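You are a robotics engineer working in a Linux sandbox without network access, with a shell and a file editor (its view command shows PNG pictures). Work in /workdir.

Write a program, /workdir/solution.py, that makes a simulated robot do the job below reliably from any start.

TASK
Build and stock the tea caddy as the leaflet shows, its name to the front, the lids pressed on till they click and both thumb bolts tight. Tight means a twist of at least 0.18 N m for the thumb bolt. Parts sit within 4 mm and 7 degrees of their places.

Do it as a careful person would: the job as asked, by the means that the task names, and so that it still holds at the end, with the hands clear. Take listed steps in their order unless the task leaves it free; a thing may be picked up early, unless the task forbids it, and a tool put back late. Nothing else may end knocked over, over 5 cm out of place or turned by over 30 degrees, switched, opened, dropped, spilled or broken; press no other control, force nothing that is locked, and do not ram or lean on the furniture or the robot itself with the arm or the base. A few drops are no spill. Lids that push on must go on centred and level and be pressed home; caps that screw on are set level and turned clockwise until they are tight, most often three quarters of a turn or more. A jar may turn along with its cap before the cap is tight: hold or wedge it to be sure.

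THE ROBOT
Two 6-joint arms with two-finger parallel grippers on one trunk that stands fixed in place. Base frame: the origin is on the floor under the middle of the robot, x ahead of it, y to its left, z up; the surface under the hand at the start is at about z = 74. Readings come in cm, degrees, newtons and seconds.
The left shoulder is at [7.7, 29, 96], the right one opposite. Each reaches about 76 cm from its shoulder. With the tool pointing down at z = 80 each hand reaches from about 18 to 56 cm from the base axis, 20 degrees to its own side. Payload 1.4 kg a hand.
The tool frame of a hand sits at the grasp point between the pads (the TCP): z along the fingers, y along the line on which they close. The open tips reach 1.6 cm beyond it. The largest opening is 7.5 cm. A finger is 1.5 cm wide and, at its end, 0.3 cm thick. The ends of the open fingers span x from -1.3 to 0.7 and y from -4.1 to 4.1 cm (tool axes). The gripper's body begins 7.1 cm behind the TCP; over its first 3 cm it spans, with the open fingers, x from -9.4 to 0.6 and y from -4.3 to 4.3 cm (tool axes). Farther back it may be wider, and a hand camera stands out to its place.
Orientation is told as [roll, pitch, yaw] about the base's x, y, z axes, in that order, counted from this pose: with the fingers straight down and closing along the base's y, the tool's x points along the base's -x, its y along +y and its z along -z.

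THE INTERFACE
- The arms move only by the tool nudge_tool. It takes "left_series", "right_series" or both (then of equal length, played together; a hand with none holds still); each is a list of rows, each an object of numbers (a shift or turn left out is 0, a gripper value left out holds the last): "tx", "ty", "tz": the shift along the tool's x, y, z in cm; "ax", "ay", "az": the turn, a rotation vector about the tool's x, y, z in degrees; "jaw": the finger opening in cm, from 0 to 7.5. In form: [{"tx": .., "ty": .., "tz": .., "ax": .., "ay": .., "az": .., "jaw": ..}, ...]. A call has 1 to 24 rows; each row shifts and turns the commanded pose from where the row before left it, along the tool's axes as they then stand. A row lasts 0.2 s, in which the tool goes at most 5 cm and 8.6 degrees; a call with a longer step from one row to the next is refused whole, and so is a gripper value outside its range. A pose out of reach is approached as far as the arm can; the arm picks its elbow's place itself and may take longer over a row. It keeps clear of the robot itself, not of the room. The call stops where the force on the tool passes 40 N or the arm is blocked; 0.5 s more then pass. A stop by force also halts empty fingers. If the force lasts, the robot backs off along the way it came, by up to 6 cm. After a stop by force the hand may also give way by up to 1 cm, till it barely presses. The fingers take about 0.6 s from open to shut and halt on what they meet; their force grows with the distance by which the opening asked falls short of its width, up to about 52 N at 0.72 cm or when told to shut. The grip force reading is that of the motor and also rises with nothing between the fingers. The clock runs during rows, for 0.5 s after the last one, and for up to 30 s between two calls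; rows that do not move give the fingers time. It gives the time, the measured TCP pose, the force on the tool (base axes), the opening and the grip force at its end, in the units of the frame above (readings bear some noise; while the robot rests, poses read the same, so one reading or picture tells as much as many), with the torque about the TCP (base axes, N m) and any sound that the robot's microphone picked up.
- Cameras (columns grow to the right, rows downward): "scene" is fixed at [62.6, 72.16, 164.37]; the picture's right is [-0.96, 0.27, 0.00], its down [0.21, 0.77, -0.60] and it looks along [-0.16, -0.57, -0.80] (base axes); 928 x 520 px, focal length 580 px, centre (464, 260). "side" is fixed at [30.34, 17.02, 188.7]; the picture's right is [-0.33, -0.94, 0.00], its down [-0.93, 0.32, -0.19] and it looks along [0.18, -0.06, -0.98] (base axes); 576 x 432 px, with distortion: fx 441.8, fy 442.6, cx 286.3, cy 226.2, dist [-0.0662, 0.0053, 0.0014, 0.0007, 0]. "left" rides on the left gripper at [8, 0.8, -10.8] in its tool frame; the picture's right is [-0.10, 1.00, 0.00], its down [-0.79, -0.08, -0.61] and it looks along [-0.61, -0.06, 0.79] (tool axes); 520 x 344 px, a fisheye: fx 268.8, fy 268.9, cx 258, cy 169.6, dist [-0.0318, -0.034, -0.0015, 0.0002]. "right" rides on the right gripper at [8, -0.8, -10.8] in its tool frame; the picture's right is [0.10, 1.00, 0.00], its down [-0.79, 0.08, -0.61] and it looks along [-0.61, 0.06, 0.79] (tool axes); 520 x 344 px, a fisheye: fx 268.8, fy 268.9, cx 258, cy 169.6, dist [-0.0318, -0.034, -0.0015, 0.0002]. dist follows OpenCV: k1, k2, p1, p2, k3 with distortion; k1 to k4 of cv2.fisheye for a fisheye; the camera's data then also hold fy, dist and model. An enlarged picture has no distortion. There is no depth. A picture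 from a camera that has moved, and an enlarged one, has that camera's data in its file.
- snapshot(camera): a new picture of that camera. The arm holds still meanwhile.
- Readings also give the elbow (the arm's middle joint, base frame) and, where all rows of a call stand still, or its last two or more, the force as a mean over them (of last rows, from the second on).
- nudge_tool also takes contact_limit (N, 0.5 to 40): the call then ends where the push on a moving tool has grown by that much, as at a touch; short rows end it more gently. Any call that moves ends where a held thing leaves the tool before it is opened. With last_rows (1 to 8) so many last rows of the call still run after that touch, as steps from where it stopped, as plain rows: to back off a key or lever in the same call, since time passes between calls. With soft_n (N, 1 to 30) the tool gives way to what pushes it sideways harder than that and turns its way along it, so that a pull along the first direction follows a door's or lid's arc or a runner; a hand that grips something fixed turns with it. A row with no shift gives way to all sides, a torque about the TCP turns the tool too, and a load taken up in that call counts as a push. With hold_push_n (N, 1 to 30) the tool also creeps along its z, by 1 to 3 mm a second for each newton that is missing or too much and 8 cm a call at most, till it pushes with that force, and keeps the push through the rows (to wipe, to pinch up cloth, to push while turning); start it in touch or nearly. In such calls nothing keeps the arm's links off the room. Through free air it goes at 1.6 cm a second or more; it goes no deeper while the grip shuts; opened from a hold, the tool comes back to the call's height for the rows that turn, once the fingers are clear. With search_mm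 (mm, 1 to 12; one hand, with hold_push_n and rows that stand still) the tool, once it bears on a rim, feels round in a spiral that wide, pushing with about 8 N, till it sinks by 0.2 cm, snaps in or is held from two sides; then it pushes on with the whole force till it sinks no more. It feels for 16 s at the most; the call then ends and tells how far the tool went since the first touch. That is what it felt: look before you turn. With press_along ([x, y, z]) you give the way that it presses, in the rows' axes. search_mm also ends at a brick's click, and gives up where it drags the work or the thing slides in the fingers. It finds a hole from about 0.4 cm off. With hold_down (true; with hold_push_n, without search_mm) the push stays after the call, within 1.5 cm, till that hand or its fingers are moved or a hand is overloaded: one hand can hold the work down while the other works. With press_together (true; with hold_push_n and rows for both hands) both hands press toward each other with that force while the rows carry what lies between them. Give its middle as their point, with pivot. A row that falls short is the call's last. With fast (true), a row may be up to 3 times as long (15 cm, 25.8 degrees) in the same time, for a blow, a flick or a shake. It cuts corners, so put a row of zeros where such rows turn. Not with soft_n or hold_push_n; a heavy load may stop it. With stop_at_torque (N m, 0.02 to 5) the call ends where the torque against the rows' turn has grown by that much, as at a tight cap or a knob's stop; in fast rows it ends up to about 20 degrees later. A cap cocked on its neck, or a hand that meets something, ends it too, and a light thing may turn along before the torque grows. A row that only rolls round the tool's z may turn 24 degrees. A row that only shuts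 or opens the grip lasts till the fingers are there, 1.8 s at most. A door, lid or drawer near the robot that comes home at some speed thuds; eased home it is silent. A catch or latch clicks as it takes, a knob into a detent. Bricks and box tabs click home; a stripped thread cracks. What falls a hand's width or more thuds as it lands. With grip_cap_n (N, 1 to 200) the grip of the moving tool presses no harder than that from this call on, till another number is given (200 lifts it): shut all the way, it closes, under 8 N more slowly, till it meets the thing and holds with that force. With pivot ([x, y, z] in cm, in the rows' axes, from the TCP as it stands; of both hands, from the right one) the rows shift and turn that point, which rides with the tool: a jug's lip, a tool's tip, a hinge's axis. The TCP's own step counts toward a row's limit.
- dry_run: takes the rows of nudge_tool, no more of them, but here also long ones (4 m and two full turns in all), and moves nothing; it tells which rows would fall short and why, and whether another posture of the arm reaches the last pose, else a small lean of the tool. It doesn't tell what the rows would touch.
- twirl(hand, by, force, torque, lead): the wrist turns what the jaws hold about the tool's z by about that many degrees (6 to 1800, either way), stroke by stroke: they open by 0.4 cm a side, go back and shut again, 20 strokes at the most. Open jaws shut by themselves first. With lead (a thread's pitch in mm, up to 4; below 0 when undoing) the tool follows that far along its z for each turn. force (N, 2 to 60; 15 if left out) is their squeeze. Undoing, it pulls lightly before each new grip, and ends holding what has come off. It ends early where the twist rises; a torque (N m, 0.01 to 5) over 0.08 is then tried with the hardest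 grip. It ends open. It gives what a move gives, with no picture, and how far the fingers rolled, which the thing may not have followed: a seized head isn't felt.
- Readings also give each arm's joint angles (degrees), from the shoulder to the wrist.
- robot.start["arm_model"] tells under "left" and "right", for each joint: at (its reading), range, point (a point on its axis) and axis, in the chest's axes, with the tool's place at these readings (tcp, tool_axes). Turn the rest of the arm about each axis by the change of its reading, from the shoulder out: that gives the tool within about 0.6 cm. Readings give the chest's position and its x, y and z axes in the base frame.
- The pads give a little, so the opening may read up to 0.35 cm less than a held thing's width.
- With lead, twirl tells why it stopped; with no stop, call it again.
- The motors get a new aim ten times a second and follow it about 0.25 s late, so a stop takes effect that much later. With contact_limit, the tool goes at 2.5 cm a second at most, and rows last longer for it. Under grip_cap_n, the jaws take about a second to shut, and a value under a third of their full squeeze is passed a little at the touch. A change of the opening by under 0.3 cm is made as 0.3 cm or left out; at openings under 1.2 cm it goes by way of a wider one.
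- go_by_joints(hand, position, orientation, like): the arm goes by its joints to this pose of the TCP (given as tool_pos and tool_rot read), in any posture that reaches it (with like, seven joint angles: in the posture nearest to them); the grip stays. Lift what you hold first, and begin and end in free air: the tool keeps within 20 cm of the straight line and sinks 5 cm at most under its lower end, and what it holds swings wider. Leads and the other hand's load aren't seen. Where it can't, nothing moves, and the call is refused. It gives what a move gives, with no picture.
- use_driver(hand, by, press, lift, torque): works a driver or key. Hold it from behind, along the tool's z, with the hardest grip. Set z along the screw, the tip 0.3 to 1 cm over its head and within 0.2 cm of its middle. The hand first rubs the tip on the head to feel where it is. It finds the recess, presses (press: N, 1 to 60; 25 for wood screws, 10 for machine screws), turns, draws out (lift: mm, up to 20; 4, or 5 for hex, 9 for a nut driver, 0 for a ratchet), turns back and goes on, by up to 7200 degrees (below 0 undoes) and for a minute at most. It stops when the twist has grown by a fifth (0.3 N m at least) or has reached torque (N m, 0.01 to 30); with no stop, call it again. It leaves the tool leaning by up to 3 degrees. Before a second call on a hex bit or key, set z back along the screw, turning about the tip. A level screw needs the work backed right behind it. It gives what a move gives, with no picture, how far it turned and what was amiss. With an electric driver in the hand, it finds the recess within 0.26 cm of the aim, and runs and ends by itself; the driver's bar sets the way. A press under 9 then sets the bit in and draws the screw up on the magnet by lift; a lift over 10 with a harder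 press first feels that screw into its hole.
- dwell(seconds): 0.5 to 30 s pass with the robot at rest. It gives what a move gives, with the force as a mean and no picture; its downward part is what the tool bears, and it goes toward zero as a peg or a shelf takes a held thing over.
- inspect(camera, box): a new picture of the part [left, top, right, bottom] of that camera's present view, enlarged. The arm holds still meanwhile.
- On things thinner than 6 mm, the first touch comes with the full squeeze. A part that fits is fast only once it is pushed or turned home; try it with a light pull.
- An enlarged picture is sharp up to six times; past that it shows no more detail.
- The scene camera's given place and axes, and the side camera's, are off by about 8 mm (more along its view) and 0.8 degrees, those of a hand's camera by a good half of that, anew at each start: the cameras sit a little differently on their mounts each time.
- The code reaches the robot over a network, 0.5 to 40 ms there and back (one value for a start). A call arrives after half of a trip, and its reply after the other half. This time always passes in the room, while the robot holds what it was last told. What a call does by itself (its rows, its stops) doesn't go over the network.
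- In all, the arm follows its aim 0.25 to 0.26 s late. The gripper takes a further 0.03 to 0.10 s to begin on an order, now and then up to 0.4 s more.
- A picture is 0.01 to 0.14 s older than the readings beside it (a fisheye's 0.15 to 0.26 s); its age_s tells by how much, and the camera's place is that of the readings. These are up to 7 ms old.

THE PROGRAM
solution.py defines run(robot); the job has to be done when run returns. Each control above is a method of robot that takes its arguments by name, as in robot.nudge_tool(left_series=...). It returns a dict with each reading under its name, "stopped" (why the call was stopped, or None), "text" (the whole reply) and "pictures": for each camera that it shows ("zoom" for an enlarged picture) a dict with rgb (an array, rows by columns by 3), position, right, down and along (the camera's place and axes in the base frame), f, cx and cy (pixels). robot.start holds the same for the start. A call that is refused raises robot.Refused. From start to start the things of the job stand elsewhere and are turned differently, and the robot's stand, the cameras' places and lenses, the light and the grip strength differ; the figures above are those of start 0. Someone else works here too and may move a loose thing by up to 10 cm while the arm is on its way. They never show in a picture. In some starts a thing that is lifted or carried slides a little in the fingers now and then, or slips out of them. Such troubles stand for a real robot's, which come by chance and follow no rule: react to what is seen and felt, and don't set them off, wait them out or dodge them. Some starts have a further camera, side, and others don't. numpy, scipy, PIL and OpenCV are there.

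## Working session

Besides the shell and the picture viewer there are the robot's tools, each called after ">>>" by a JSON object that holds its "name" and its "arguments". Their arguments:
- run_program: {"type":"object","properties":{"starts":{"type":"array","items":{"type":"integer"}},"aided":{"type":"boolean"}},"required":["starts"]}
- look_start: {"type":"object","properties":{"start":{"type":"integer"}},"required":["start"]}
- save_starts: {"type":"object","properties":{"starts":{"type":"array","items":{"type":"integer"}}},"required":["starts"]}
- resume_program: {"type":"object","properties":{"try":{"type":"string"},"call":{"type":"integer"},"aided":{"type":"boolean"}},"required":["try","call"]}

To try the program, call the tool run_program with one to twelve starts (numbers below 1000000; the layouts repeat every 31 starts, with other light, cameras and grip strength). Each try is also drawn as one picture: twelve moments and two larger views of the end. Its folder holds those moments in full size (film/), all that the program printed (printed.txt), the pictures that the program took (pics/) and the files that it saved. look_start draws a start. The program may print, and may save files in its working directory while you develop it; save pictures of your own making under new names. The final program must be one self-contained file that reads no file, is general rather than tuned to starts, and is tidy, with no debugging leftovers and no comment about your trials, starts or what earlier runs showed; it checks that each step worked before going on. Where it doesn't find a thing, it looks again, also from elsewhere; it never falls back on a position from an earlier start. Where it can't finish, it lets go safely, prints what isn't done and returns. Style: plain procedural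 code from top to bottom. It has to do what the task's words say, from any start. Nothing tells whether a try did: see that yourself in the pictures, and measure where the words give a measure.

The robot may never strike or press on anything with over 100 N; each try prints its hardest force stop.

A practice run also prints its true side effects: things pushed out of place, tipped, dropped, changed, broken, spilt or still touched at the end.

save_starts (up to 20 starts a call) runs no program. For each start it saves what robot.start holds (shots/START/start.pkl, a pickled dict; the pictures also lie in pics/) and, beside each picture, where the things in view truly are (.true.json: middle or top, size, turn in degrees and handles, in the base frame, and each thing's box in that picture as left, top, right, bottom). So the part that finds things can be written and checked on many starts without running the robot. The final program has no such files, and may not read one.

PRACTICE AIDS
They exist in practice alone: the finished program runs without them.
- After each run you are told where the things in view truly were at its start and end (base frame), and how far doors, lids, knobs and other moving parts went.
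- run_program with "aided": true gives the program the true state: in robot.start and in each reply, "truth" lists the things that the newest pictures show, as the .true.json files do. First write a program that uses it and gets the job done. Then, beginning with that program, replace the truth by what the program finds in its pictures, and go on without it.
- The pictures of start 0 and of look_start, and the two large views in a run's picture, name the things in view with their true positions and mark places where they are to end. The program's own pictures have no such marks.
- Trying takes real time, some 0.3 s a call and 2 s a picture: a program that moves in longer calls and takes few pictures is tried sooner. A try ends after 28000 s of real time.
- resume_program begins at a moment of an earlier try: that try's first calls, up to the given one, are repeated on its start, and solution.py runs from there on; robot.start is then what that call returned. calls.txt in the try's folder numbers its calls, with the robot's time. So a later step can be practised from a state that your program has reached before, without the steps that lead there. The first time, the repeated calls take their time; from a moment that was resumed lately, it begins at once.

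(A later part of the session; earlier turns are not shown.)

```bash
cd /workdir; cat src/a_head.py src/b_shapes.py
```

```text
"""Builds and stocks the tea caddy.

Every part is tracked by fitting the edges of its model to the pictures. One filter holds the poses of the parts
together with the errors of the arms and cameras, so each picture also calibrates the robot. Units: cm and degrees.
"""
import functools
import itertools
import operator

import cv2
import numpy as np
from scipy.spatial import ConvexHull
from scipy.spatial.transform import Rotation

TABLE = 74.0
UP = np.array([0.0, 0.0, 1.0])
SIDE = {"left": 1, "right": -1}
OTHER = {"left": "right", "right": "left"}
FIRST = operator.itemgetter(0)
STATE = {}


# ---------------------------------------------------------------- geometry

def rot(v):
    return cv2.Rodrigues(np.radians(np.array(v, float)))[0]


def rvec(R):
    return Rotation.from_matrix(R).as_rotvec(degrees=True)


def frame(p=(0, 0, 0), R=np.eye(3)):
    T = np.eye(4)
    T[:3, :3], T[:3, 3] = R, p
    return T


def inv(T):
    return frame(-T[:3, :3].T @ T[:3, 3], T[:3, :3].T)


def spin(yaw, p=(0, 0, 0)):
    return frame(p, rot([0, 0, yaw]))


def raised(T, height, way=UP):
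    return frame(height * way) @ T


def screw(x):
    return frame(x[:3], rot(x[3:]))


def between(A, B):
    """The shift and turn from A to B, in A's axes."""
    D = inv(A) @ B
    return np.r_[D[:3, 3], rvec(D[:3, :3])]


def adjoint(T):
    """Turns a small motion in T's own axes into one in the axes that T is given in."""
    (x, y, z), A = np.radians(T[:3, 3]), np.zeros((6, 6))
    A[:3, :3] = A[3:, 3:] = T[:3, :3]
    A[:3, 3:] = np.array([[0, -z, y], [z, 0, -x], [-y, x, 0]]) @ T[:3, :3]
    return A


def carry(T, P):
    return np.asarray(P, float) @ T[:3, :3].T + T[:3, 3]


def norm(v):
    return np.sqrt(np.einsum("...i,...i", v, v))


def unit(v):
    return v / np.maximum(norm(v), 1e-9)[..., None]


def wrap(angle, period=360):
    return (angle + period / 2) % period - period / 2


def heading(v):
    return np.degrees(np.arctan2(v[1], v[0]))


def lean(T):
    return np.degrees(np.arccos(np.clip(T[2, 2], -1, 1)))


def tool(p, yaw=0, tilt=0, roll=0):
    """A tool pose: fingers down, then tilted forward about the closing line, then turned."""
    return frame(p, rot([0, 0, yaw]) @ rot([0, -tilt, 0]) @ rot([roll, 0, 0]) @ np.diag([-1, 1, -1]))


def tool_angles(T):
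    yaw, pitch, roll = Rotation.from_matrix(T[:3, :3] @ np.diag([-1, 1, -1])).as_euler("ZYX", degrees=True)
    return yaw, -pitch, roll


# ---------------------------------------------------------------- arm kinematics

FOOT = np.array([6.0, 30.0, 96.0])
UPPER_ARM, FOREARM, WRIST, ELBOW_KINK = 26.4, 25.225, 7.4, 13.77
WRIST_TO_TCP = np.array([4.4, 0.0, 16.63])
LOWEST = np.array([-100.0, -60, 17, -87, 3, -117])
HIGHEST = np.array([120.0, 116, 160, 87, 177, 117])


def mirror(T, side):
    M = np.diag([1, SIDE[side], 1, 1])
    return M @ T @ M


def linkage(q):
    """The left arm's shoulder, elbow and two wrist points, and the tool's pose, for these joint angles."""
    turn, pitch, sway, roll = np.radians([-q[0], 90 - q[1] - q[2] - q[3], q[4] - 90, q[5]])
    out, across = np.array([np.cos(turn), np.sin(turn), 0]), np.array([-np.sin(turn), np.cos(turn), 0])
    slopes = np.r_[0, np.radians([90 - q[1], 90 + ELBOW_KINK - q[1] - q[2]]), pitch][:, None]
    ways = out * np.cos(slopes) + UP * np.sin(slopes)
    points = FOOT + np.cumsum(ways * [[2], [UPPER_ARM], [FOREARM], [WRIST]], axis=0)
    z = ways[3] * np.cos(sway) + across * np.sin(sway)
    x, y = out * np.sin(pitch) - UP * np.cos(pitch), across * np.cos(sway) - ways[3] * np.sin(sway)
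    R = np.array([x * np.cos(roll) - y * np.sin(roll), x * np.sin(roll) + y * np.cos(roll), z]).T
    return points, frame(points[3] + R @ WRIST_TO_TCP, R)


def forward(q, side):
    return mirror(linkage(q)[1], side)


def inverse(T, side):
    T = mirror(T, side)
    x, z = T[:3, 0], T[:3, 2]
    wrist = T[:3, 3] - T[:3, :3] @ WRIST_TO_TCP - FOOT
    turn = np.arctan2(wrist[1], wrist[0])
    out, across = np.array([np.cos(turn), np.sin(turn), 0]), np.array([-np.sin(turn), np.cos(turn), 0])
    pitch, sway = np.arctan2(z[2], z @ out), np.arcsin(np.clip(z @ across, -1, 1))
    u, v = wrist @ out - 2 - WRIST * np.cos(pitch), wrist[2] - WRIST * np.sin(pitch)
    bend = np.arccos(np.clip((u * u + v * v - UPPER_ARM ** 2 - FOREARM ** 2) / (2 * UPPER_ARM * FOREARM), -1, 1))
    rise = np.arctan2(v, u) + np.arctan2(FOREARM * np.sin(bend), UPPER_ARM + FOREARM * np.cos(bend))
    x0 = out * np.sin(pitch) - UP * np.cos(pitch)
    y0 = across * np.cos(sway) - (out * np.cos(pitch) + UP * np.sin(pitch)) * np.sin(sway)
    q = np.degrees([-turn, -rise, bend, rise - bend - pitch, sway, np.arctan2(-x @ y0, x @ x0)])
    return wrap(q + [0, 90, ELBOW_KINK, -ELBOW_KINK, 90, 0])


def gravity_load(q):
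    """About how hard the arm's weight bends each joint."""
    upper, fore, pitch, sway = np.radians(
        [90 - q[1], 90 + ELBOW_KINK - q[1] - q[2], 90 - q[1] - q[2] - q[3], q[4] - 90])
    wrist = (1 + np.cos(sway)) / 2 * np.cos(pitch)
    elbow = 0.6 * np.cos(fore) + wrist / 4
    return np.array([0, np.cos(upper) + elbow, elbow, wrist, np.sin(sway) * np.sin(pitch), 0])


def footing(side, errors):
    foot = frame(FOOT * [1, SIDE[side], 1])
    return foot @ screw(errors[12:18]) @ inv(foot)


def true_pose(side, q, errors):
    """Where the tool really is at these readings, given joint offsets, sag, and errors of the foot and the tool."""
    bent = q + errors[:6] + errors[6:12] * gravity_load(q)
    return footing(side, errors) @ forward(bent, side) @ screw(errors[18:])


def joints_for(hand, T):
    """The joint readings at which the hand is really at T."""
    side, errors = hand["side"], hand["on"]["errors"]
    q = bent = inverse(inv(footing(side, errors)) @ T @ inv(screw(errors[18:]) @ hand["local"]), side)
    for _ in range(3):
        q = bent - errors[:6] - errors[6:12] * gravity_load(q)
    return q


def joint_room(q):
    return min((q - LOWEST).min(), (HIGHEST - q).min())


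# ---------------------------------------------------------------- models of the parts

COLOUR = {
    "walnut": (0.49, 0.36, 0.29), "beech": (0.95, 0.78, 0.54), "slate": (0.42, 0.46, 0.53),
    "gold": (0.55, 0.43, 0.16), "steel": (0.55, 0.53, 0.52), "hole": (0.12, 0.09, 0.08),
    "brass": (0.72, 0.56, 0.17), "shade": (0.35, 0.27, 0.13),
    "finger": (0.22, 0.23, 0.25), "knob": (0.44, 0.33, 0.24), "label": (1.15, 1.15, 1.1), "unknown": (np.nan,) * 3,
    "sugar": (1.16, 1.15, 1.15), "coffee": (0.54, 0.35, 0.23), "creamer": (0.35, 0.56, 0.94),
    "cocoa": (1.06, 0.62, 0.26), "black tea": (0.58, 0.5, 0.86), "green tea": (0.42, 0.68, 0.45),
    "camomile": (1.1, 0.9, 0.4), "beaker": (1.06, 0.5, 0.47), "inside": (0.42, 0.12, 0.1), "tea": (0.6, 0.6, 0.58),
}
CARTONS = ("sugar", "coffee", "creamer", "cocoa")
TINS = ("black tea", "green tea", "camomile")
FLOOR, RIM, PITCH, SOCKET, SOCKET_FLOOR, TRAY_WALL = 1.2, 4.0, 5.8, 14.2, 2.8, 6.1
TIN_HEIGHT, POST_HEIGHT, BAR_HEIGHT, BOLT_LENGTH = 7.4, 9.6, 2.0, 12.15
BAR_LEVEL, BAR_RECESS, THREAD_LEVEL = 11.8, 0.6, 2.3
# The holders that parts come in, the parts' places in them, and how deep they sit there.
HOLDERS = {
    "long divider": ("long rack", [frame((0, 0, 0.4))], 0.6),
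    "short divider": ("short rack", [spin(90, (x, 0, 0.4)) for x in (-4.2, 0, 4.2)], 0.6),
    "post": ("stand", [frame((x, 0, 0.4)) for x in (-2.8, 2.8)], 2.6),
    "bolt": ("stand", [frame((x, 5.5, 0.4)) for x in (-3, 3)], 9.6),
}
# How parts are turned from upright when they have fallen over.
LYING = {**{kind: [(0, 90, 0)] for kind in TINS + ("beaker", "post")}, "bolt": [(0, 85.4, 0)],
         **{kind: [(90, 0, 0)] for kind in ("long divider", "short divider", "bar")}, "lid": [(0, 138, 0), (0, 180, 0)]}
# Sections of a finger from its tip back: z, the two edges in x, and the thickness.
FINGER = ((1.65, -0.58, 0.53, 0.29), (0.3, -1.8, 0.67, 0.43), (-1.2, -2.75, 0.67, 0.7), (-3.2, -4.0, 0.72, 1.47),
          (-6.3, -8.5, 0.85, 2.5))


def block(x0, x1, y0, y1, z0, z1, colour, edges=True):
    low, high = np.sort([[x0, x1], [y0, y1], [z0, z1]]).T
    corners = np.array(list(itertools.product(*zip(low, high))), float)
    lines = [corners[[i, i | b]] for i in range(8) for b in (1, 2, 4) if edges and not i & b]
    return dict(normals=np.r_[np.eye(3), -np.eye(3)], limits=np.r_[high, -low], radius=0, colour=colour,
                lines=lines, rounds=[], corners=corners)


def drum(radius, z0, z1, colour, x=0, y=0, edges=True):
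    corners = np.array(list(itertools.product((x - radius, x + radius), (y - radius, y + radius), (z0, z1))))
    return dict(normals=np.array([UP, -UP]), limits=np.array([z1, -z0]), radius=radius, centre=np.array([x, y]),
                colour=colour, lines=[], rounds=[(x, y, radius, z0, z1)] if edges else [], corners=corners)


def wedge(corners, colour, lines=()):
    corners = np.array(corners, float)
    planes = np.unique(ConvexHull(corners).equations.round(6), axis=0)
    return dict(normals=planes[:, :3], limits=-planes[:, 3], radius=0, colour=colour,
                lines=[corners[list(line)] for line in lines], rounds=[], corners=corners)


def shape(solids, symmetry=180):
    """Convex solids in one frame; symmetry is the turn about z after which it looks the same (0 if round)."""
    corners = np.vstack([s["corners"] for s in solids])
    low, high = corners.min(0), corners.max(0)
    return dict(solids=solids, low=low, high=high, middle=(low + high) / 2, symmetry=symmetry,
                lines=np.array([line for s in solids for line in s["lines"]]).reshape(-1, 2, 3),
                rounds=[r for s in solids for r in s["rounds"]])


def tray_shape():
    solids = [block(-11.85, 11.85, -6.05, 6.05, 0, FLOOR, "walnut", False)]
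    near, far = SOCKET - 1.14, SOCKET + 1.14
    for i in (-1, 1):
        solids += [block(-11.85, 11.85, i * 6.05, i * 6.65, 0, RIM, "walnut"),
                   block(i * 11.85, i * near, -6.65, 6.65, 0, RIM, "walnut"),
                   block(i * far, i * 16.5, -6.65, 6.65, 0, RIM, "walnut"),
                   block(i * near, i * far, -1.14, 1.14, 0, SOCKET_FLOOR, "walnut"),
                   drum(0.33, SOCKET_FLOOR, SOCKET_FLOOR + 0.01, "hole", i * SOCKET)]
        for j in (-1, 1):
            solids += [block(i * near, i * far, j * 1.14, j * 6.65, 0, RIM, "walnut"),
                       block(i * 11.35, i * 11.85, j * 0.32, j * 6.05, FLOOR, RIM, "walnut"),
                       block(i * 0.32, i * (PITCH - 0.32), j * 5.55, j * 6.05, FLOOR, RIM, "walnut"),
                       block(i * (PITCH + 0.32), i * 11.85, j * 5.55, j * 6.05, FLOOR, RIM, "walnut")]
    return shape(solids)


def part_shapes():
    teeth = [(i * a, i * b) for i in (-1, 1) for a, b in ((0.3, PITCH - 0.3), (PITCH + 0.3, 11.8))]
    shapes = {
        "tray": tray_shape(),
        "long divider": shape([block(-11.8, 11.8, -0.25, 0.25, 0, 1.4, "beech")]
                              + [block(a, b, -0.25, 0.25, 1.4, 2.8, "beech") for a, b in teeth]),
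        "short divider": shape([block(-6, 6, -0.25, 0.25, 1.4, 2.8, "beech")]
                               + [block(i * 0.3, i * 6, -0.25, 0.25, 0, 1.4, "beech") for i in (-1, 1)]),
        "long rack": shape([block(-12.45, 12.45, -1.6, 1.6, 0, 1, "slate")]),
        "short rack": shape([block(-6, 6, -6.8, 6.8, 0, 1, "slate")]),
        "stand": shape([block(-4.75, 4.75, y0, y1, 0, top, "slate")
                        for y0, y1, top in ((-2.5, 2, 3), (2, 4, 1), (4, 7, 10))], 360),
        "post": shape([block(-1.1, 1.1, -1.1, 1.1, 0, POST_HEIGHT, "beech"),
                       drum(0.34, POST_HEIGHT, POST_HEIGHT + 0.01, "hole")], 90),
        "bar": shape([block(-16.2, 16.2, -1.7, 1.7, 0, BAR_HEIGHT, "walnut")]
                     + [drum(0.35, BAR_HEIGHT, BAR_HEIGHT + 0.01, "hole", i * SOCKET) for i in (-1, 1)]),
        "bolt": shape([drum(1.28, BOLT_LENGTH + 0.4, BOLT_LENGTH + 1.43, "gold"),
                       drum(0.78, BOLT_LENGTH, BOLT_LENGTH + 0.4, "gold"), drum(0.25, 0, BOLT_LENGTH, "steel")], 0),
        "lid": shape([drum(2.35, 0.9, 1.1, "gold", edges=False), drum(2.55, 0.65, 0.9, "brass"),
                      drum(0.9, 1.1, 2.4, "knob"), drum(2.15, 0, 0.65, "shade")], 0),
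        "beaker": shape([drum(2.55, 0, TIN_HEIGHT, "beaker"), drum(2.2, TIN_HEIGHT, TIN_HEIGHT + 0.01, "inside")], 0),
    }
    for kind in CARTONS:
        shapes[kind] = shape([block(-2.55, 2.55, -2.55, 2.55, 0, 4.6, kind)], 90)
    for kind in TINS:
        shapes[kind] = shape([drum(2.55, 0, TIN_HEIGHT, kind), drum(2.56, 4.5, 6.15, "label"),
                              drum(2.25, TIN_HEIGHT, TIN_HEIGHT + 0.01, "tea", edges=False)], 0)
    return shapes


def finger_section(section, opening, sign, grow=0.0):
    z, back, front, thick = section
    inner, z = opening / 2 - min(grow, 0.05), z + grow
    return [(x, sign * (inner + y), z) for x, y in ((back - grow, 0), (front + grow, 0),
                                                    (front + grow, thick + 2 * grow), (back - grow, 0.3 + 2 * grow))]


def finger_shape(opening):
    sides, tip = [(i, i + 4) for i in range(4)], [(i, (i + 1) % 4) for i in range(4)]
    return shape([wedge(finger_section(a, opening, sign) + finger_section(b, opening, sign), "finger",
                        sides + (tip if a is FINGER[0] else []))
                  for sign in (-1, 1) for a, b in zip(FINGER[:3], FINGER[1:])])


def gripper_shape(opening):
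    """The gripper, a little oversize, as something that hides other things."""
    solids = [wedge(finger_section(a, opening, sign, 0.12) + finger_section(b, opening, sign, 0.12), "unknown")
              for sign in (-1, 1) for a, b in ((FINGER[0], FINGER[2]), (FINGER[2], FINGER[4]))]
    return shape(solids + [block(-9.8, 1.2, -5, 5, -10.3, -5.9, "unknown", False),
                           block(-10, -0.6, -3.8, 3.8, -20, -10.3, "unknown", False),
                           block(6, 10, -2.8, 2.8, -13.5, -8.8, "unknown", False),
                           block(-1, 6, -1.4, 1.4, -13.5, -11.2, "unknown", False)])


SHAPES = part_shapes()
# The plate of the robot's stand, which overhangs the table's edge.
PLATE = dict(T=np.eye(4), shape=shape([block(-8, 16.5, -43, 43, 81.5, 85.7, "unknown", False)]))
LINKS = [shape([drum(radius, -radius, length + radius, "unknown", edges=False)])
         for radius, length in ((5.5, UPPER_ARM), (4.5, FOREARM), (4.5, WRIST))]
```

```bash
cd /workdir; cat src/c_vision.py src/d_belief.py
```

```text
# ---------------------------------------------------------------- pictures and edges

def white_of(rgb):
    """The colour of the table top, which fills much of a whole picture."""
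    pixels = rgb[::4, ::4].reshape(-1, 3).astype(np.float32)
    level = pixels.sum(1)
    low, high = np.percentile(level, [65, 92])
    return np.median(pixels[(level >= low) & (level <= high)], axis=0) + 1


def given_pose(picture):
    u, _, vt = np.linalg.svd(np.c_[picture["right"], picture["down"], picture["along"]])
    return frame(picture["position"], u @ vt)


def make_view(picture, camera):
    light = cv2.GaussianBlur((picture["rgb"] / camera["white"]).astype(np.float32) ** 2, (0, 0), 0.7)
    return dict(camera=camera, light=light, image=np.sqrt(light), lens=picture.get("model"), dist=picture.get("dist"),
                focal=np.array([picture["f"], picture.get("fy", picture["f"])]),
                centre=np.array([picture["cx"], picture["cy"]]) - 0.5, slopes={})


def project(view, P):
    T, k = view["camera"]["T"], view["dist"]
    Q = (np.asarray(P, float) - T[:3, 3]) @ T[:3, :3]
    if view["lens"] == "fisheye":
        r = np.maximum(np.hypot(Q[..., 0], Q[..., 1]), 1e-9)
        t = np.minimum(np.arctan2(r, Q[..., 2]), 1.35)
        s = t * t
        xy = Q[..., :2] * (t * (1 + s * (k[0] + s * (k[1] + s * (k[2] + s * k[3])))) / r)[..., None]
    else:
        xy = Q[..., :2] / np.maximum(Q[..., 2:], 1e-3)
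        if k is not None:
            x, y = xy[..., 0], xy[..., 1]
            s = np.minimum(x * x + y * y, 3)
            g = 1 + s * (k[0] + s * (k[1] + s * k[4]))
            xy = np.stack([x * g + 2 * k[2] * x * y + k[3] * (s + 2 * x * x),
                           y * g + k[2] * (s + 2 * y * y) + 2 * k[3] * x * y], -1)
    return xy * view["focal"] + view["centre"]


def in_picture(view, uv, margin=3):
    height, width = view["image"].shape[:2]
    inside = ((uv > margin) & (uv < np.array([width, height]) - 1 - margin)).all(-1)
    return inside & (norm(uv - view["centre"]) < 0.48 * width - margin) if view["lens"] == "fisheye" else inside


def sample(image, uv):
    return cv2.remap(image, uv.astype(np.float32), None, cv2.INTER_LINEAR, borderMode=cv2.BORDER_REPLICATE)


def first_hits(solid, eye, rays):
    """How far each ray (a column) goes to a convex solid (infinite if it misses), and the normal there."""
    along = solid["normals"] @ rays + 1e-12
    t = (solid["limits"] - solid["normals"] @ eye)[:, None] / along
    entries = np.where(along < 0, t, -1e9)
    enter, leave = entries.max(0), np.where(along > 0, t, 1e9).min(0)
    normal = solid["normals"][entries.argmax(0)]
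    if solid["radius"]:
        e, flat = eye[:2] - solid["centre"], rays[:2]
        a, b = (flat ** 2).sum(0), e @ flat
        root = b * b - a * (e @ e - solid["radius"] ** 2)
        half = np.sqrt(np.maximum(root, 0))
        wall = (-b - half) / a
        leave = np.where(root > 0, np.minimum(leave, (-b + half) / a), -1e9)
        outward = np.c_[(e + (flat * wall).T) / solid["radius"], 0 * wall]
        normal, enter = np.where((wall > enter)[:, None], outward, normal), np.maximum(enter, wall)
    return np.where((enter < leave) & (enter > 0), enter, np.inf), normal


def cast(scene, eye, rays):
    """Depth, place in the scene's list (-1 for the table), colour and normal of what each ray meets first."""
    depth = np.where(rays[:, 2] < -1e-3, (TABLE - eye[2]) / np.minimum(rays[:, 2], -1e-3), 1e4)
    owner, colour, normals = np.full(len(rays), -1), np.ones((len(rays), 3)), np.tile(UP, (len(rays), 1))
    for number, thing in enumerate(scene):
        R, model = thing["T"][:3, :3], thing["shape"]
        origin, own = (eye - thing["T"][:3, 3]) @ R, R.T @ rays.T + 1e-12
        a, b = (model["low"] - 1e-3 - origin)[:, None] / own, (model["high"] + 1e-3 - origin)[:, None] / own
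        near = np.flatnonzero(np.maximum(np.minimum(a, b).max(0), 0) < np.maximum(a, b).min(0))
        for solid in model["solids"] if len(near) else ():
            far, normal = first_hits(solid, origin, own[:, near])
            hit = far < depth[near]
            k = near[hit]
            depth[k], owner[k], colour[k], normals[k] = far[hit], number, COLOUR[solid["colour"]], normal[hit] @ R.T
    return depth, owner, colour, normals


def render(scene, eye, rays):
    """The colour along each ray, and whose it is. Sides are darker than tops; gaps and the table near things too."""
    depth, owner, colour, normals = cast(scene, eye, rays)
    ahead = (eye + rays * depth[:, None] + 0.9 * normals).T
    light, shut_in = 0.6 + 0.4 * np.maximum(normals[:, 2], 0), np.zeros(len(rays), bool)
    for thing in scene:
        T, model = thing["T"], thing["shape"]
        if model["high"][2] > 1.5 and T[2, 3] < TABLE + 1.5:
            own = T[:3, :3].T @ (ahead - T[:3, 3:])
            gap = np.sqrt(((own - np.clip(own, model["low"][:, None], model["high"][:, None])) ** 2).sum(0))
            light *= 1 - 0.25 * np.exp(-gap / 2.5) * (owner < 0) * (T[2, 3] < TABLE + 0.2)
            shut_in |= (gap == 0) & (owner >= 0) & (model is not SHAPES["stand"])
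    metal = np.isin(colour[:, 2], [COLOUR[name][2] for name in ("gold", "brass", "steel")])
    return colour * np.where(metal, 1, light * np.where(shut_in, 0.55, 1))[:, None], owner


def outline(model, eye, gap):
    """Points on a shape's edges, with their directions, in the shape's frame."""
    points, ways, lines = [np.zeros((0, 3))], [np.zeros((0, 3))], list(model["lines"])
    for x, y, r, z0, z1 in model["rounds"]:
        a = np.linspace(0, 2 * np.pi, int(np.clip(6.3 * r / gap, 10, 90)), endpoint=False)
        for z in (z0, z1):
            points.append(np.c_[x + r * np.cos(a), y + r * np.sin(a), z + 0 * a])
            ways.append(np.c_[-np.sin(a), np.cos(a), 0 * a])
        e = eye[:2] - (x, y)
        spread = np.arccos(min(1, r / max(norm(e), 1e-6)))
        for a in np.arctan2(e[1], e[0]) + np.array([-spread, spread]):
            lines.append([[x + r * np.cos(a), y + r * np.sin(a), z] for z in (z0, z1)])
    lines = np.array(lines)
    count = np.round(norm(lines[:, 1] - lines[:, 0]) / gap + 0.2).astype(int)
    k = np.repeat(np.arange(len(count)), count)
    t = (np.arange(len(k)) - np.repeat(np.cumsum(count) - count, count) + 0.5) / count[k]
    along = lines[k, 1] - lines[k, 0]
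    return np.vstack(points + [lines[k, 0] + along * t[:, None]]), np.vstack(ways + [unit(along)])


def surface(model, room=0.0):
    """Points all over a shape's edges, each with this much room round it."""
    points = outline(model, np.array([50.0, 0, 0]), 0.8)[0]
    return np.c_[points, np.full(len(points), room)]


def edges(view, things, scene):
    """The edges of these things that the view should show, with the step of colour across each."""
    eye, focal = view["camera"]["T"][:3, 3], view["focal"][0]
    parts = []
    for number, thing in enumerate(things):
        T, model = thing["T"], thing["shape"]
        origin = carry(inv(T), eye)
        far = max(norm(origin - model["middle"]), 10)
        points, ways = outline(model, origin, min(6 * far / focal, 1.0))
        parts.append((points, carry(T, points), ways @ T[:3, :3].T, np.full(len(points), number)))
    local, P, ways, who = [np.concatenate(column) for column in zip(*parts)]
    far, rays = norm(P - eye), unit(P - eye)
    across = np.cross(rays, ways)
    k = np.flatnonzero(in_picture(view, project(view, P)) & (norm(across) > 0.25))
    k = k[cast(scene, eye, rays[k])[0] > far[k] - 0.05]
    pixel = unit(across[k]) / focal
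    seen = render(scene, eye, np.vstack([rays[k] + s * pixel for s in (-2.6, -0.7, 0.7, 2.6)]))[0].reshape(4, -1, 3)
    step, clutter = seen[2] - seen[1], norm(seen[0] - seen[1]) + norm(seen[3] - seen[2])
    keep = (norm(step) > 0.07) & np.isfinite(clutter)
    k, step, clutter, pixel = k[keep], step[keep], clutter[keep], pixel[keep]
    uv = project(view, P[k])
    normal = unit(project(view, P[k] + 0.01 * ways[k]) - uv)[:, ::-1] * (1, -1)
    normal *= np.sign((normal * (project(view, eye + rays[k] + pixel) - uv)).sum(1))[:, None]
    hue = step - 0.5 * step.mean(1, keepdims=True)
    weight = np.minimum(norm(step) / 0.5, 1) * norm(across[k]) * np.where(clutter > 0.3 * norm(step), 0.35, 1)
    # Between two pale greys, or two shades of one hue, shadows decide which side is the brighter.
    ratio = np.log(seen[2, keep] / seen[1, keep])
    shades = (np.ptp(ratio, axis=1) < 0.2) & (np.abs(ratio.mean(1)) < 0.4)
    either = (seen[1:3, keep].min((0, 2)) > 0.7) & (np.ptp(seen[1:3, keep], axis=2).max(0) < 0.08)
    weight, either = np.where(shades & ~either, 0.6, 1) * weight, either | shades
    return dict(local=local[k], who=who[k], uv=uv, normal=normal, weight=weight, either=either,
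                level=seen[1:3, keep].mean((0, 2)), probe=hue / (hue * step).sum(1)[:, None])


def match(view, found, span):
    """The offset in pixels from each edge to the best fitting step in the picture, and how sure that is."""
    offsets, along = np.arange(-span - 2, span + 3), found["normal"][:, ::-1] * (1, -1)
    light = sum(sample(view["light"], (found["uv"] + s * along)[:, None] + offsets[:, None] * found["normal"][:, None])
                for s in (-1.7, 0, 1.7)) / 3
    level = np.sqrt(light).mean(1, keepdims=True) + 0.01
    light = light / (2 * level) * np.clip(found["level"][:, None, None] / level.mean(2, keepdims=True), 1, 1.8)
    steps = ((light[:, 2:] - light[:, :-2]) * found["probe"][:, None]).sum(2)
    steps = np.where(found["either"][:, None], np.abs(steps), steps)
    middle, offsets = steps[:, 1:-1], offsets[2:-2]
    peak = (middle >= steps[:, :-2]) & (middle > steps[:, 2:]) & (middle > 0.08)
    score = peak * np.minimum(middle, 0.6) * np.exp(-0.5 * (offsets / (0.6 * span + 0.5)) ** 2)
    i, j = np.arange(len(score)), score.argmax(1)
    a, b, c = steps[i, j], steps[i, j + 1], steps[i, j + 2]
    fine = np.clip(0.5 * (a - c) / np.minimum(a - 2 * b + c, -1e-6), -0.5, 0.5)
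    return offsets[j] + fine, peak[i, j] * np.clip(b / 0.3, 0, 1)


def agreement(view, found, P, blur):
    """For each placing P of the edge points, how well the blurred picture bears them out (0 to 1)."""
    if blur not in view["slopes"]:
        image = cv2.GaussianBlur(view["image"], (0, 0), blur)
        view["slopes"][blur] = [cv2.Sobel(image, cv2.CV_32F, a, 1 - a) * float(0.31 * np.hypot(blur, 1))
                                for a in (1, 0)]
    uv, normal = project(view, P), found["normal"]
    gx, gy = [np.einsum("snc,nc->sn", sample(g, uv), found["probe"].astype(np.float32)) for g in view["slopes"][blur]]
    across, along = gx * normal[:, 0] + gy * normal[:, 1], np.abs(gx * normal[:, 1] - gy * normal[:, 0])
    across = np.where(found["either"], np.maximum(across, -0.7 * across), across)
    return np.clip((across - 0.7 * along) / 0.6, 0, 1) @ found["weight"] / found["weight"].sum()


def thinned(found, most):
    total = np.cumsum(found["weight"])
    k = np.unique(np.searchsorted(total, (np.arange(most) + 0.5) / most * total[-1]))
    return {name: column[k] for name, column in found.items()}


def edge_points(things, found):
    T = np.array([thing["T"] for thing in things])[found["who"]]
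    return np.einsum("nij,nj->ni", T[:, :3, :3], found["local"]) + T[:, :3, 3]


# ---------------------------------------------------------------- the filter: where everything is, and how surely

ARM_DOUBT = np.r_[[2.5] * 6, 0, [1.0] * 4, 0, [0.7] * 3, [0.7] * 3, [0.08] * 3, [0.5] * 3]
VIEW_DOUBT = np.array([0.3, 0.3, 0.3, 0.5, 0.5, 0.5])
HAND_DOUBT = np.array([0.1, 0.1, 0.1, 0.22, 0.22, 0.22])
LOOK_DOUBT = np.array([0.1, 0.1, 0.1, 0.35, 0.35, 0.35])


def new_body(kind, local, on=None, size=6, **more):
    """Adds something with a pose to the filter. It rides on another body, or stands in the room."""
    first = len(STATE["drift"])
    STATE["cov"], STATE["drift"] = np.pad(STATE["cov"], (0, size)), np.pad(STATE["drift"], (0, size))
    body = dict(kind=kind, local=local, on=on, rows=slice(first, first + size), **more)
    STATE["bodies"].append(body)
    refresh()
    return body


def refresh():
    """Works out each body's pose in the room, and how that moves with the filter's numbers."""
    done = set()

    def update(body):
        if id(body) in done:
            return
        done.add(id(body))
        parent = body["on"]
        if parent:
            update(parent)
        if "errors" in body:
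            body["local"] = true_pose(body["side"], body["q"], body["errors"])
        body["T"] = parent["T"] @ body["local"] if parent else body["local"]
        body["moves"] = parent["moves"].copy() if parent else np.zeros((6, len(STATE["drift"])))
        body["moves"][:, body["rows"]] = adjoint(body["T"]) @ body.get("effects", np.eye(6))

    for body in STATE["bodies"]:
        update(body)


def loosen(body, doubt, about=None):
    """Adds doubt about a body's pose: shifts and turns in the axes of the pose about (its own if left out)."""
    A = np.diag(doubt) if about is None else adjoint(inv(body["T"]) @ about) * doubt
    STATE["cov"][body["rows"], body["rows"]] += A @ A.T


def put(body, T, on, doubt, about=None):
    """Forgets what was known of a body and sets it anew."""
    body["on"], body["local"] = on, inv(on["T"]) @ T if on else T
    STATE["cov"][body["rows"]] = 0
    STATE["cov"][:, body["rows"]] = 0
    refresh()
    loosen(body, doubt, about)


def sliding(shift, turn):
    """The doubt about something that stands on a level surface."""
    return np.array([shift, shift, 0, 0, 0, turn])


def advance(step):
    for body in STATE["bodies"]:
        if "errors" in body:
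            body["errors"] = body["errors"] + step[body["rows"]]
        else:
            body["local"] = body["local"] @ screw(step[body["rows"]])
    STATE["drift"] = STATE["drift"] + step
    refresh()


def remember():
    return STATE["cov"].copy(), STATE["drift"], [dict(body) for body in STATE["bodies"]]


def recall(memory):
    STATE["cov"], STATE["drift"] = memory[0].copy(), memory[1]
    for body, copy in zip(STATE["bodies"], memory[2]):
        body.update(copy)


def seek(views, things, scene):
    """Tries poses of the things (as one piece) in the views, as far as the doubt goes, and takes the best."""
    shown = [(view, edges(view, things, scene)) for view in views]
    shown = [(view, thinned(found, 160)) for view, found in shown if len(found["uv"]) >= 10]
    if not shown:
        return
    points = [edge_points(things, found) for _, found in shown]
    middle = points[0].mean(0)
    link = adjoint(frame(-middle)) @ (things[0]["moves"] - shown[0][0]["camera"]["moves"])
    values, axes = np.linalg.eigh(link @ STATE["cov"] @ link.T)
    sigmas = np.sqrt(np.maximum(values, 1e-10))
    random = np.random.default_rng(0)

    def placings(P, X):
        motion = (X * sigmas) @ axes.T
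        turned = (P - middle) @ Rotation.from_rotvec(motion[:, 3:], degrees=True).as_matrix().transpose(0, 2, 1)
        return turned + middle + motion[:, None, :3]

    reach = [norm(np.median(norm(project(view, placings(P, np.eye(6))) - project(view, P)), axis=1))
             for (view, _), P in zip(shown, points)]
    if max(reach) < 2:
        return
    X, width = 1.25 * random.normal(size=(2500, 6)), 0.5
    for _ in range(5):
        score = np.mean([agreement(view, found, placings(P, X), int(np.clip(round(0.5 * width * pixels), 1, 6)))
                         for (view, found), P, pixels in zip(shown, points, reach)], axis=0)
        best = X[np.argsort(0.006 * (X ** 2).sum(1) - score)[:25]]
        X = np.vstack([best, np.repeat(best, 24, axis=0) + 0.6 * width * random.normal(size=(600, 6))])
        width *= 0.62
    advance(STATE["cov"] @ link.T @ axes @ (best[0] / sigmas))


def fit(views, things, scene, spans=(6, 4, 3)):
    """Brings the models' edges onto the pictures' and updates the filter.

    Gives for each view and thing the weight of the edges that were borne out, and of all that should show: of all
    edges, and of those that tell the thing's place along its own x.
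    """
    size = len(STATE["drift"])
    tally, information = np.zeros((2, len(views), len(things), 2)), np.zeros((size, size))
    for span in spans:
        matched = []
        for number, view in enumerate(views):
            found = edges(view, things, scene)
            if len(found["uv"]):
                matched.append((number, view, found, *match(view, found, span)))
        for _ in range(3):
            information, pull = np.zeros((size, size)), np.zeros(size)
            for number, view, found, offset, sure in matched:
                P, normal, who = edge_points(things, found), found["normal"], found["who"]
                uv = project(view, P)
                miss = offset - ((uv - found["uv"]) * normal).sum(1)
                slope = np.stack([((project(view, P + 0.01 * a) - uv) * normal).sum(1) * 100 for a in np.eye(3)], 1)
                noise = np.hypot(0.5, 0.025 * norm(slope))
                weight = found["weight"] * sure / (2 * noise) ** 2
                weight = weight / (1 + (miss / np.maximum(1.3 * noise, span / 3)) ** 2) ** 2
                rows = np.c_[slope, np.radians(np.cross(P, slope))]
                for i in np.unique(who):
                    mine, link = who == i, things[i]["moves"] - view["camera"]["moves"]
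                    information += link.T @ (rows[mine].T @ (rows[mine] * weight[mine, None])) @ link
                    pull += link.T @ (rows[mine].T @ (weight * miss)[mine])
                borne = found["weight"] * sure * (np.abs(miss) < 2.2 * noise)
                endwise = (unit(slope) * np.array([thing["T"][:3, 0] for thing in things])[who]).sum(1) ** 2
                tally[:, number] = [np.c_[np.bincount(who, w, len(things)), np.bincount(who, w * endwise, len(things))]
                                    for w in (borne, found["weight"])]
            gain = np.linalg.solve(np.eye(size) + STATE["cov"] @ information, STATE["cov"])
            advance(gain @ (pull + information @ STATE["drift"]) - STATE["drift"])
    if information.any():
        STATE["cov"] = (gain + gain.T) / 2
    STATE["drift"] = np.zeros(size)
    return tally


def support(tally):
    """The share of the edges that were borne out; less where the things' ends were not."""
    borne, due = tally.reshape(2, -1, 2).sum(1)
    return min(borne[0] / max(due[0], 1e-6), (borne[1] + 1) / (due[1] + 1) + 0.15)


def arm_bodies(hand):
    """The gripper and the arm's links, as things that can be in the way."""
    points = linkage(hand["on"]["q"])[0] * [1, SIDE[hand["side"]], 1]
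    bodies = [hand]
    for model, a, b in zip(LINKS, points, points[1:]):
        z = unit(b - a)
        x = unit(np.cross(z, [-a[1] + FOOT[1] * SIDE[hand["side"]], a[0] - FOOT[0], 0]))
        bodies.append(dict(T=frame(a, np.c_[x, np.cross(z, x), z]), shape=model))
    return bodies


def known(but=()):
    return [thing for thing in STATE["things"] if thing["known"] and not any(thing is other for other in but)]


def whole_scene(but=()):
    return known(but) + [PLATE] + [body for hand in STATE["hands"].values() for body in arm_bodies(hand)]


def things_of(kind):
    return [thing for thing in STATE["things"] if thing["kind"] == kind]


def call(name, **arguments):
    """Calls the robot, and notes its readings and what it heard."""
    reply = getattr(STATE["robot"], name)(**arguments)
    STATE["heard"] += " ".join(line for line in reply["text"].split("\n") if line.startswith("heard"))
    if name not in ("snapshot", "inspect"):
        take_readings(reply)
    return reply


def take_readings(reply):
    STATE["reply"] = reply
    for side, hand in STATE["hands"].items():
        roll, pitch, yaw = reply[side + "_tool_rot"]
        arm = hand["on"]
        arm["read"] = tool(reply[side + "_tool_pos"], yaw, -pitch, roll)
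        q = inverse(arm["read"], side)
        if np.abs(q - arm["q"]).max() > 0.5:
            T = true_pose(side, q, arm["errors"])
            arm["effects"] = np.array([between(T, true_pose(side, q, arm["errors"] + 0.01 * a)) * 100
                                       for a in np.eye(len(ARM_DOUBT))]).T
        # What the arm's model leaves unexplained changes as the arm moves on.
        kept, rows = np.exp(-norm(q - arm["q"]) / 25), hand["rows"]
        hand["local"], arm["q"] = screw(kept * between(np.eye(4), hand["local"])), q
        STATE["cov"][rows] *= kept
        STATE["cov"][:, rows] *= kept
        loosen(hand, HAND_DOUBT * np.sqrt(1 - kept ** 2))
        if abs(reply[side + "_opening"] - hand["opening"]) > 0.03:
            hand["opening"] = reply[side + "_opening"]
            hand["shape"] = gripper_shape(hand["opening"])
    refresh()


def set_up(robot):
    STATE.clear()
    STATE.update(robot=robot, heard="", bodies=[], things=[], hands={}, cameras={},
                 cov=np.zeros((0, 0)), drift=np.zeros(0))
    for side in SIDE:
        size = len(ARM_DOUBT)
        arm = new_body("arm", np.eye(4), size=size, side=side, q=np.zeros(6), errors=np.zeros(size),
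                       effects=np.zeros((6, size)))
        loosen(arm, ARM_DOUBT)
        STATE["hands"][side] = new_body("hand", np.eye(4), arm, side=side, opening=-1, holds=None, width=0)
    take_readings(robot.start)
    for hand in STATE["hands"].values():
        hand.update(aim=hand["on"]["read"], adrift=True, parked=None)
    for name, picture in robot.start["pictures"].items():
        hand = STATE["hands"].get(name)
        mount = new_body("mount", inv(hand["T"]) @ given_pose(picture) if hand else given_pose(picture), hand)
        loosen(mount, np.repeat([0.45, 0.35] if hand else [0.9, 0.8], 3) * [1, 1, 1 if hand else 1.6, 1, 1, 1])
        camera = new_body("camera", np.eye(4), mount, white=white_of(picture["rgb"]), placed=False)
        camera["whole"] = make_view(picture, camera)
        STATE["cameras"][name] = camera
    counts = {"short divider": 3, "lid": 3, "post": 2, "bolt": 2}
    for kind, model in SHAPES.items():
        for _ in range(counts.get(kind, 1)):
            STATE["things"].append(new_body(kind, np.eye(4), shape=model, known=False, lost=False, done=False,
                                            sunk=HOLDERS[kind][2] if kind in HOLDERS else 0))
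    for kind, (holder, places, _) in HOLDERS.items():
        for thing, place in zip(things_of(kind), places):
            thing.update(on=things_of(holder)[0], local=place)


def take_view(name, focus=None):
    """A new picture; with focus (some points), an enlarged one of these, or None if they are out of sight."""
    camera = STATE["cameras"][name]
    # Seen from afar, the things are never quite where the hands found them: such a view gets some freedom of its own.
    middle = np.array([45, 10, TABLE]) if focus is None else focus.mean(0)
    put(camera, camera["on"]["T"], camera["on"], VIEW_DOUBT * (focus is not None or name not in SIDE), frame(middle))
    if focus is None:
        if name in SIDE:
            loosen(STATE["hands"][name], LOOK_DOUBT)
        camera["whole"] = make_view(call("snapshot", camera=name)["pictures"][name], camera)
        return camera["whole"]
    uv = project(camera["whole"], focus)
    if not in_picture(camera["whole"], uv.mean(0), 12):
        return None
    middle, half = (uv.min(0) + uv.max(0)) / 2, np.maximum(np.ptp(uv, axis=0) / 2 + 6, 40)
    size = camera["whole"]["image"].shape[1::-1]
    box = np.r_[np.maximum(middle - half, 0), np.minimum(middle + half, size)]
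    return make_view(call("inspect", camera=name, box=[int(v) for v in box])["pictures"]["zoom"], camera)
```

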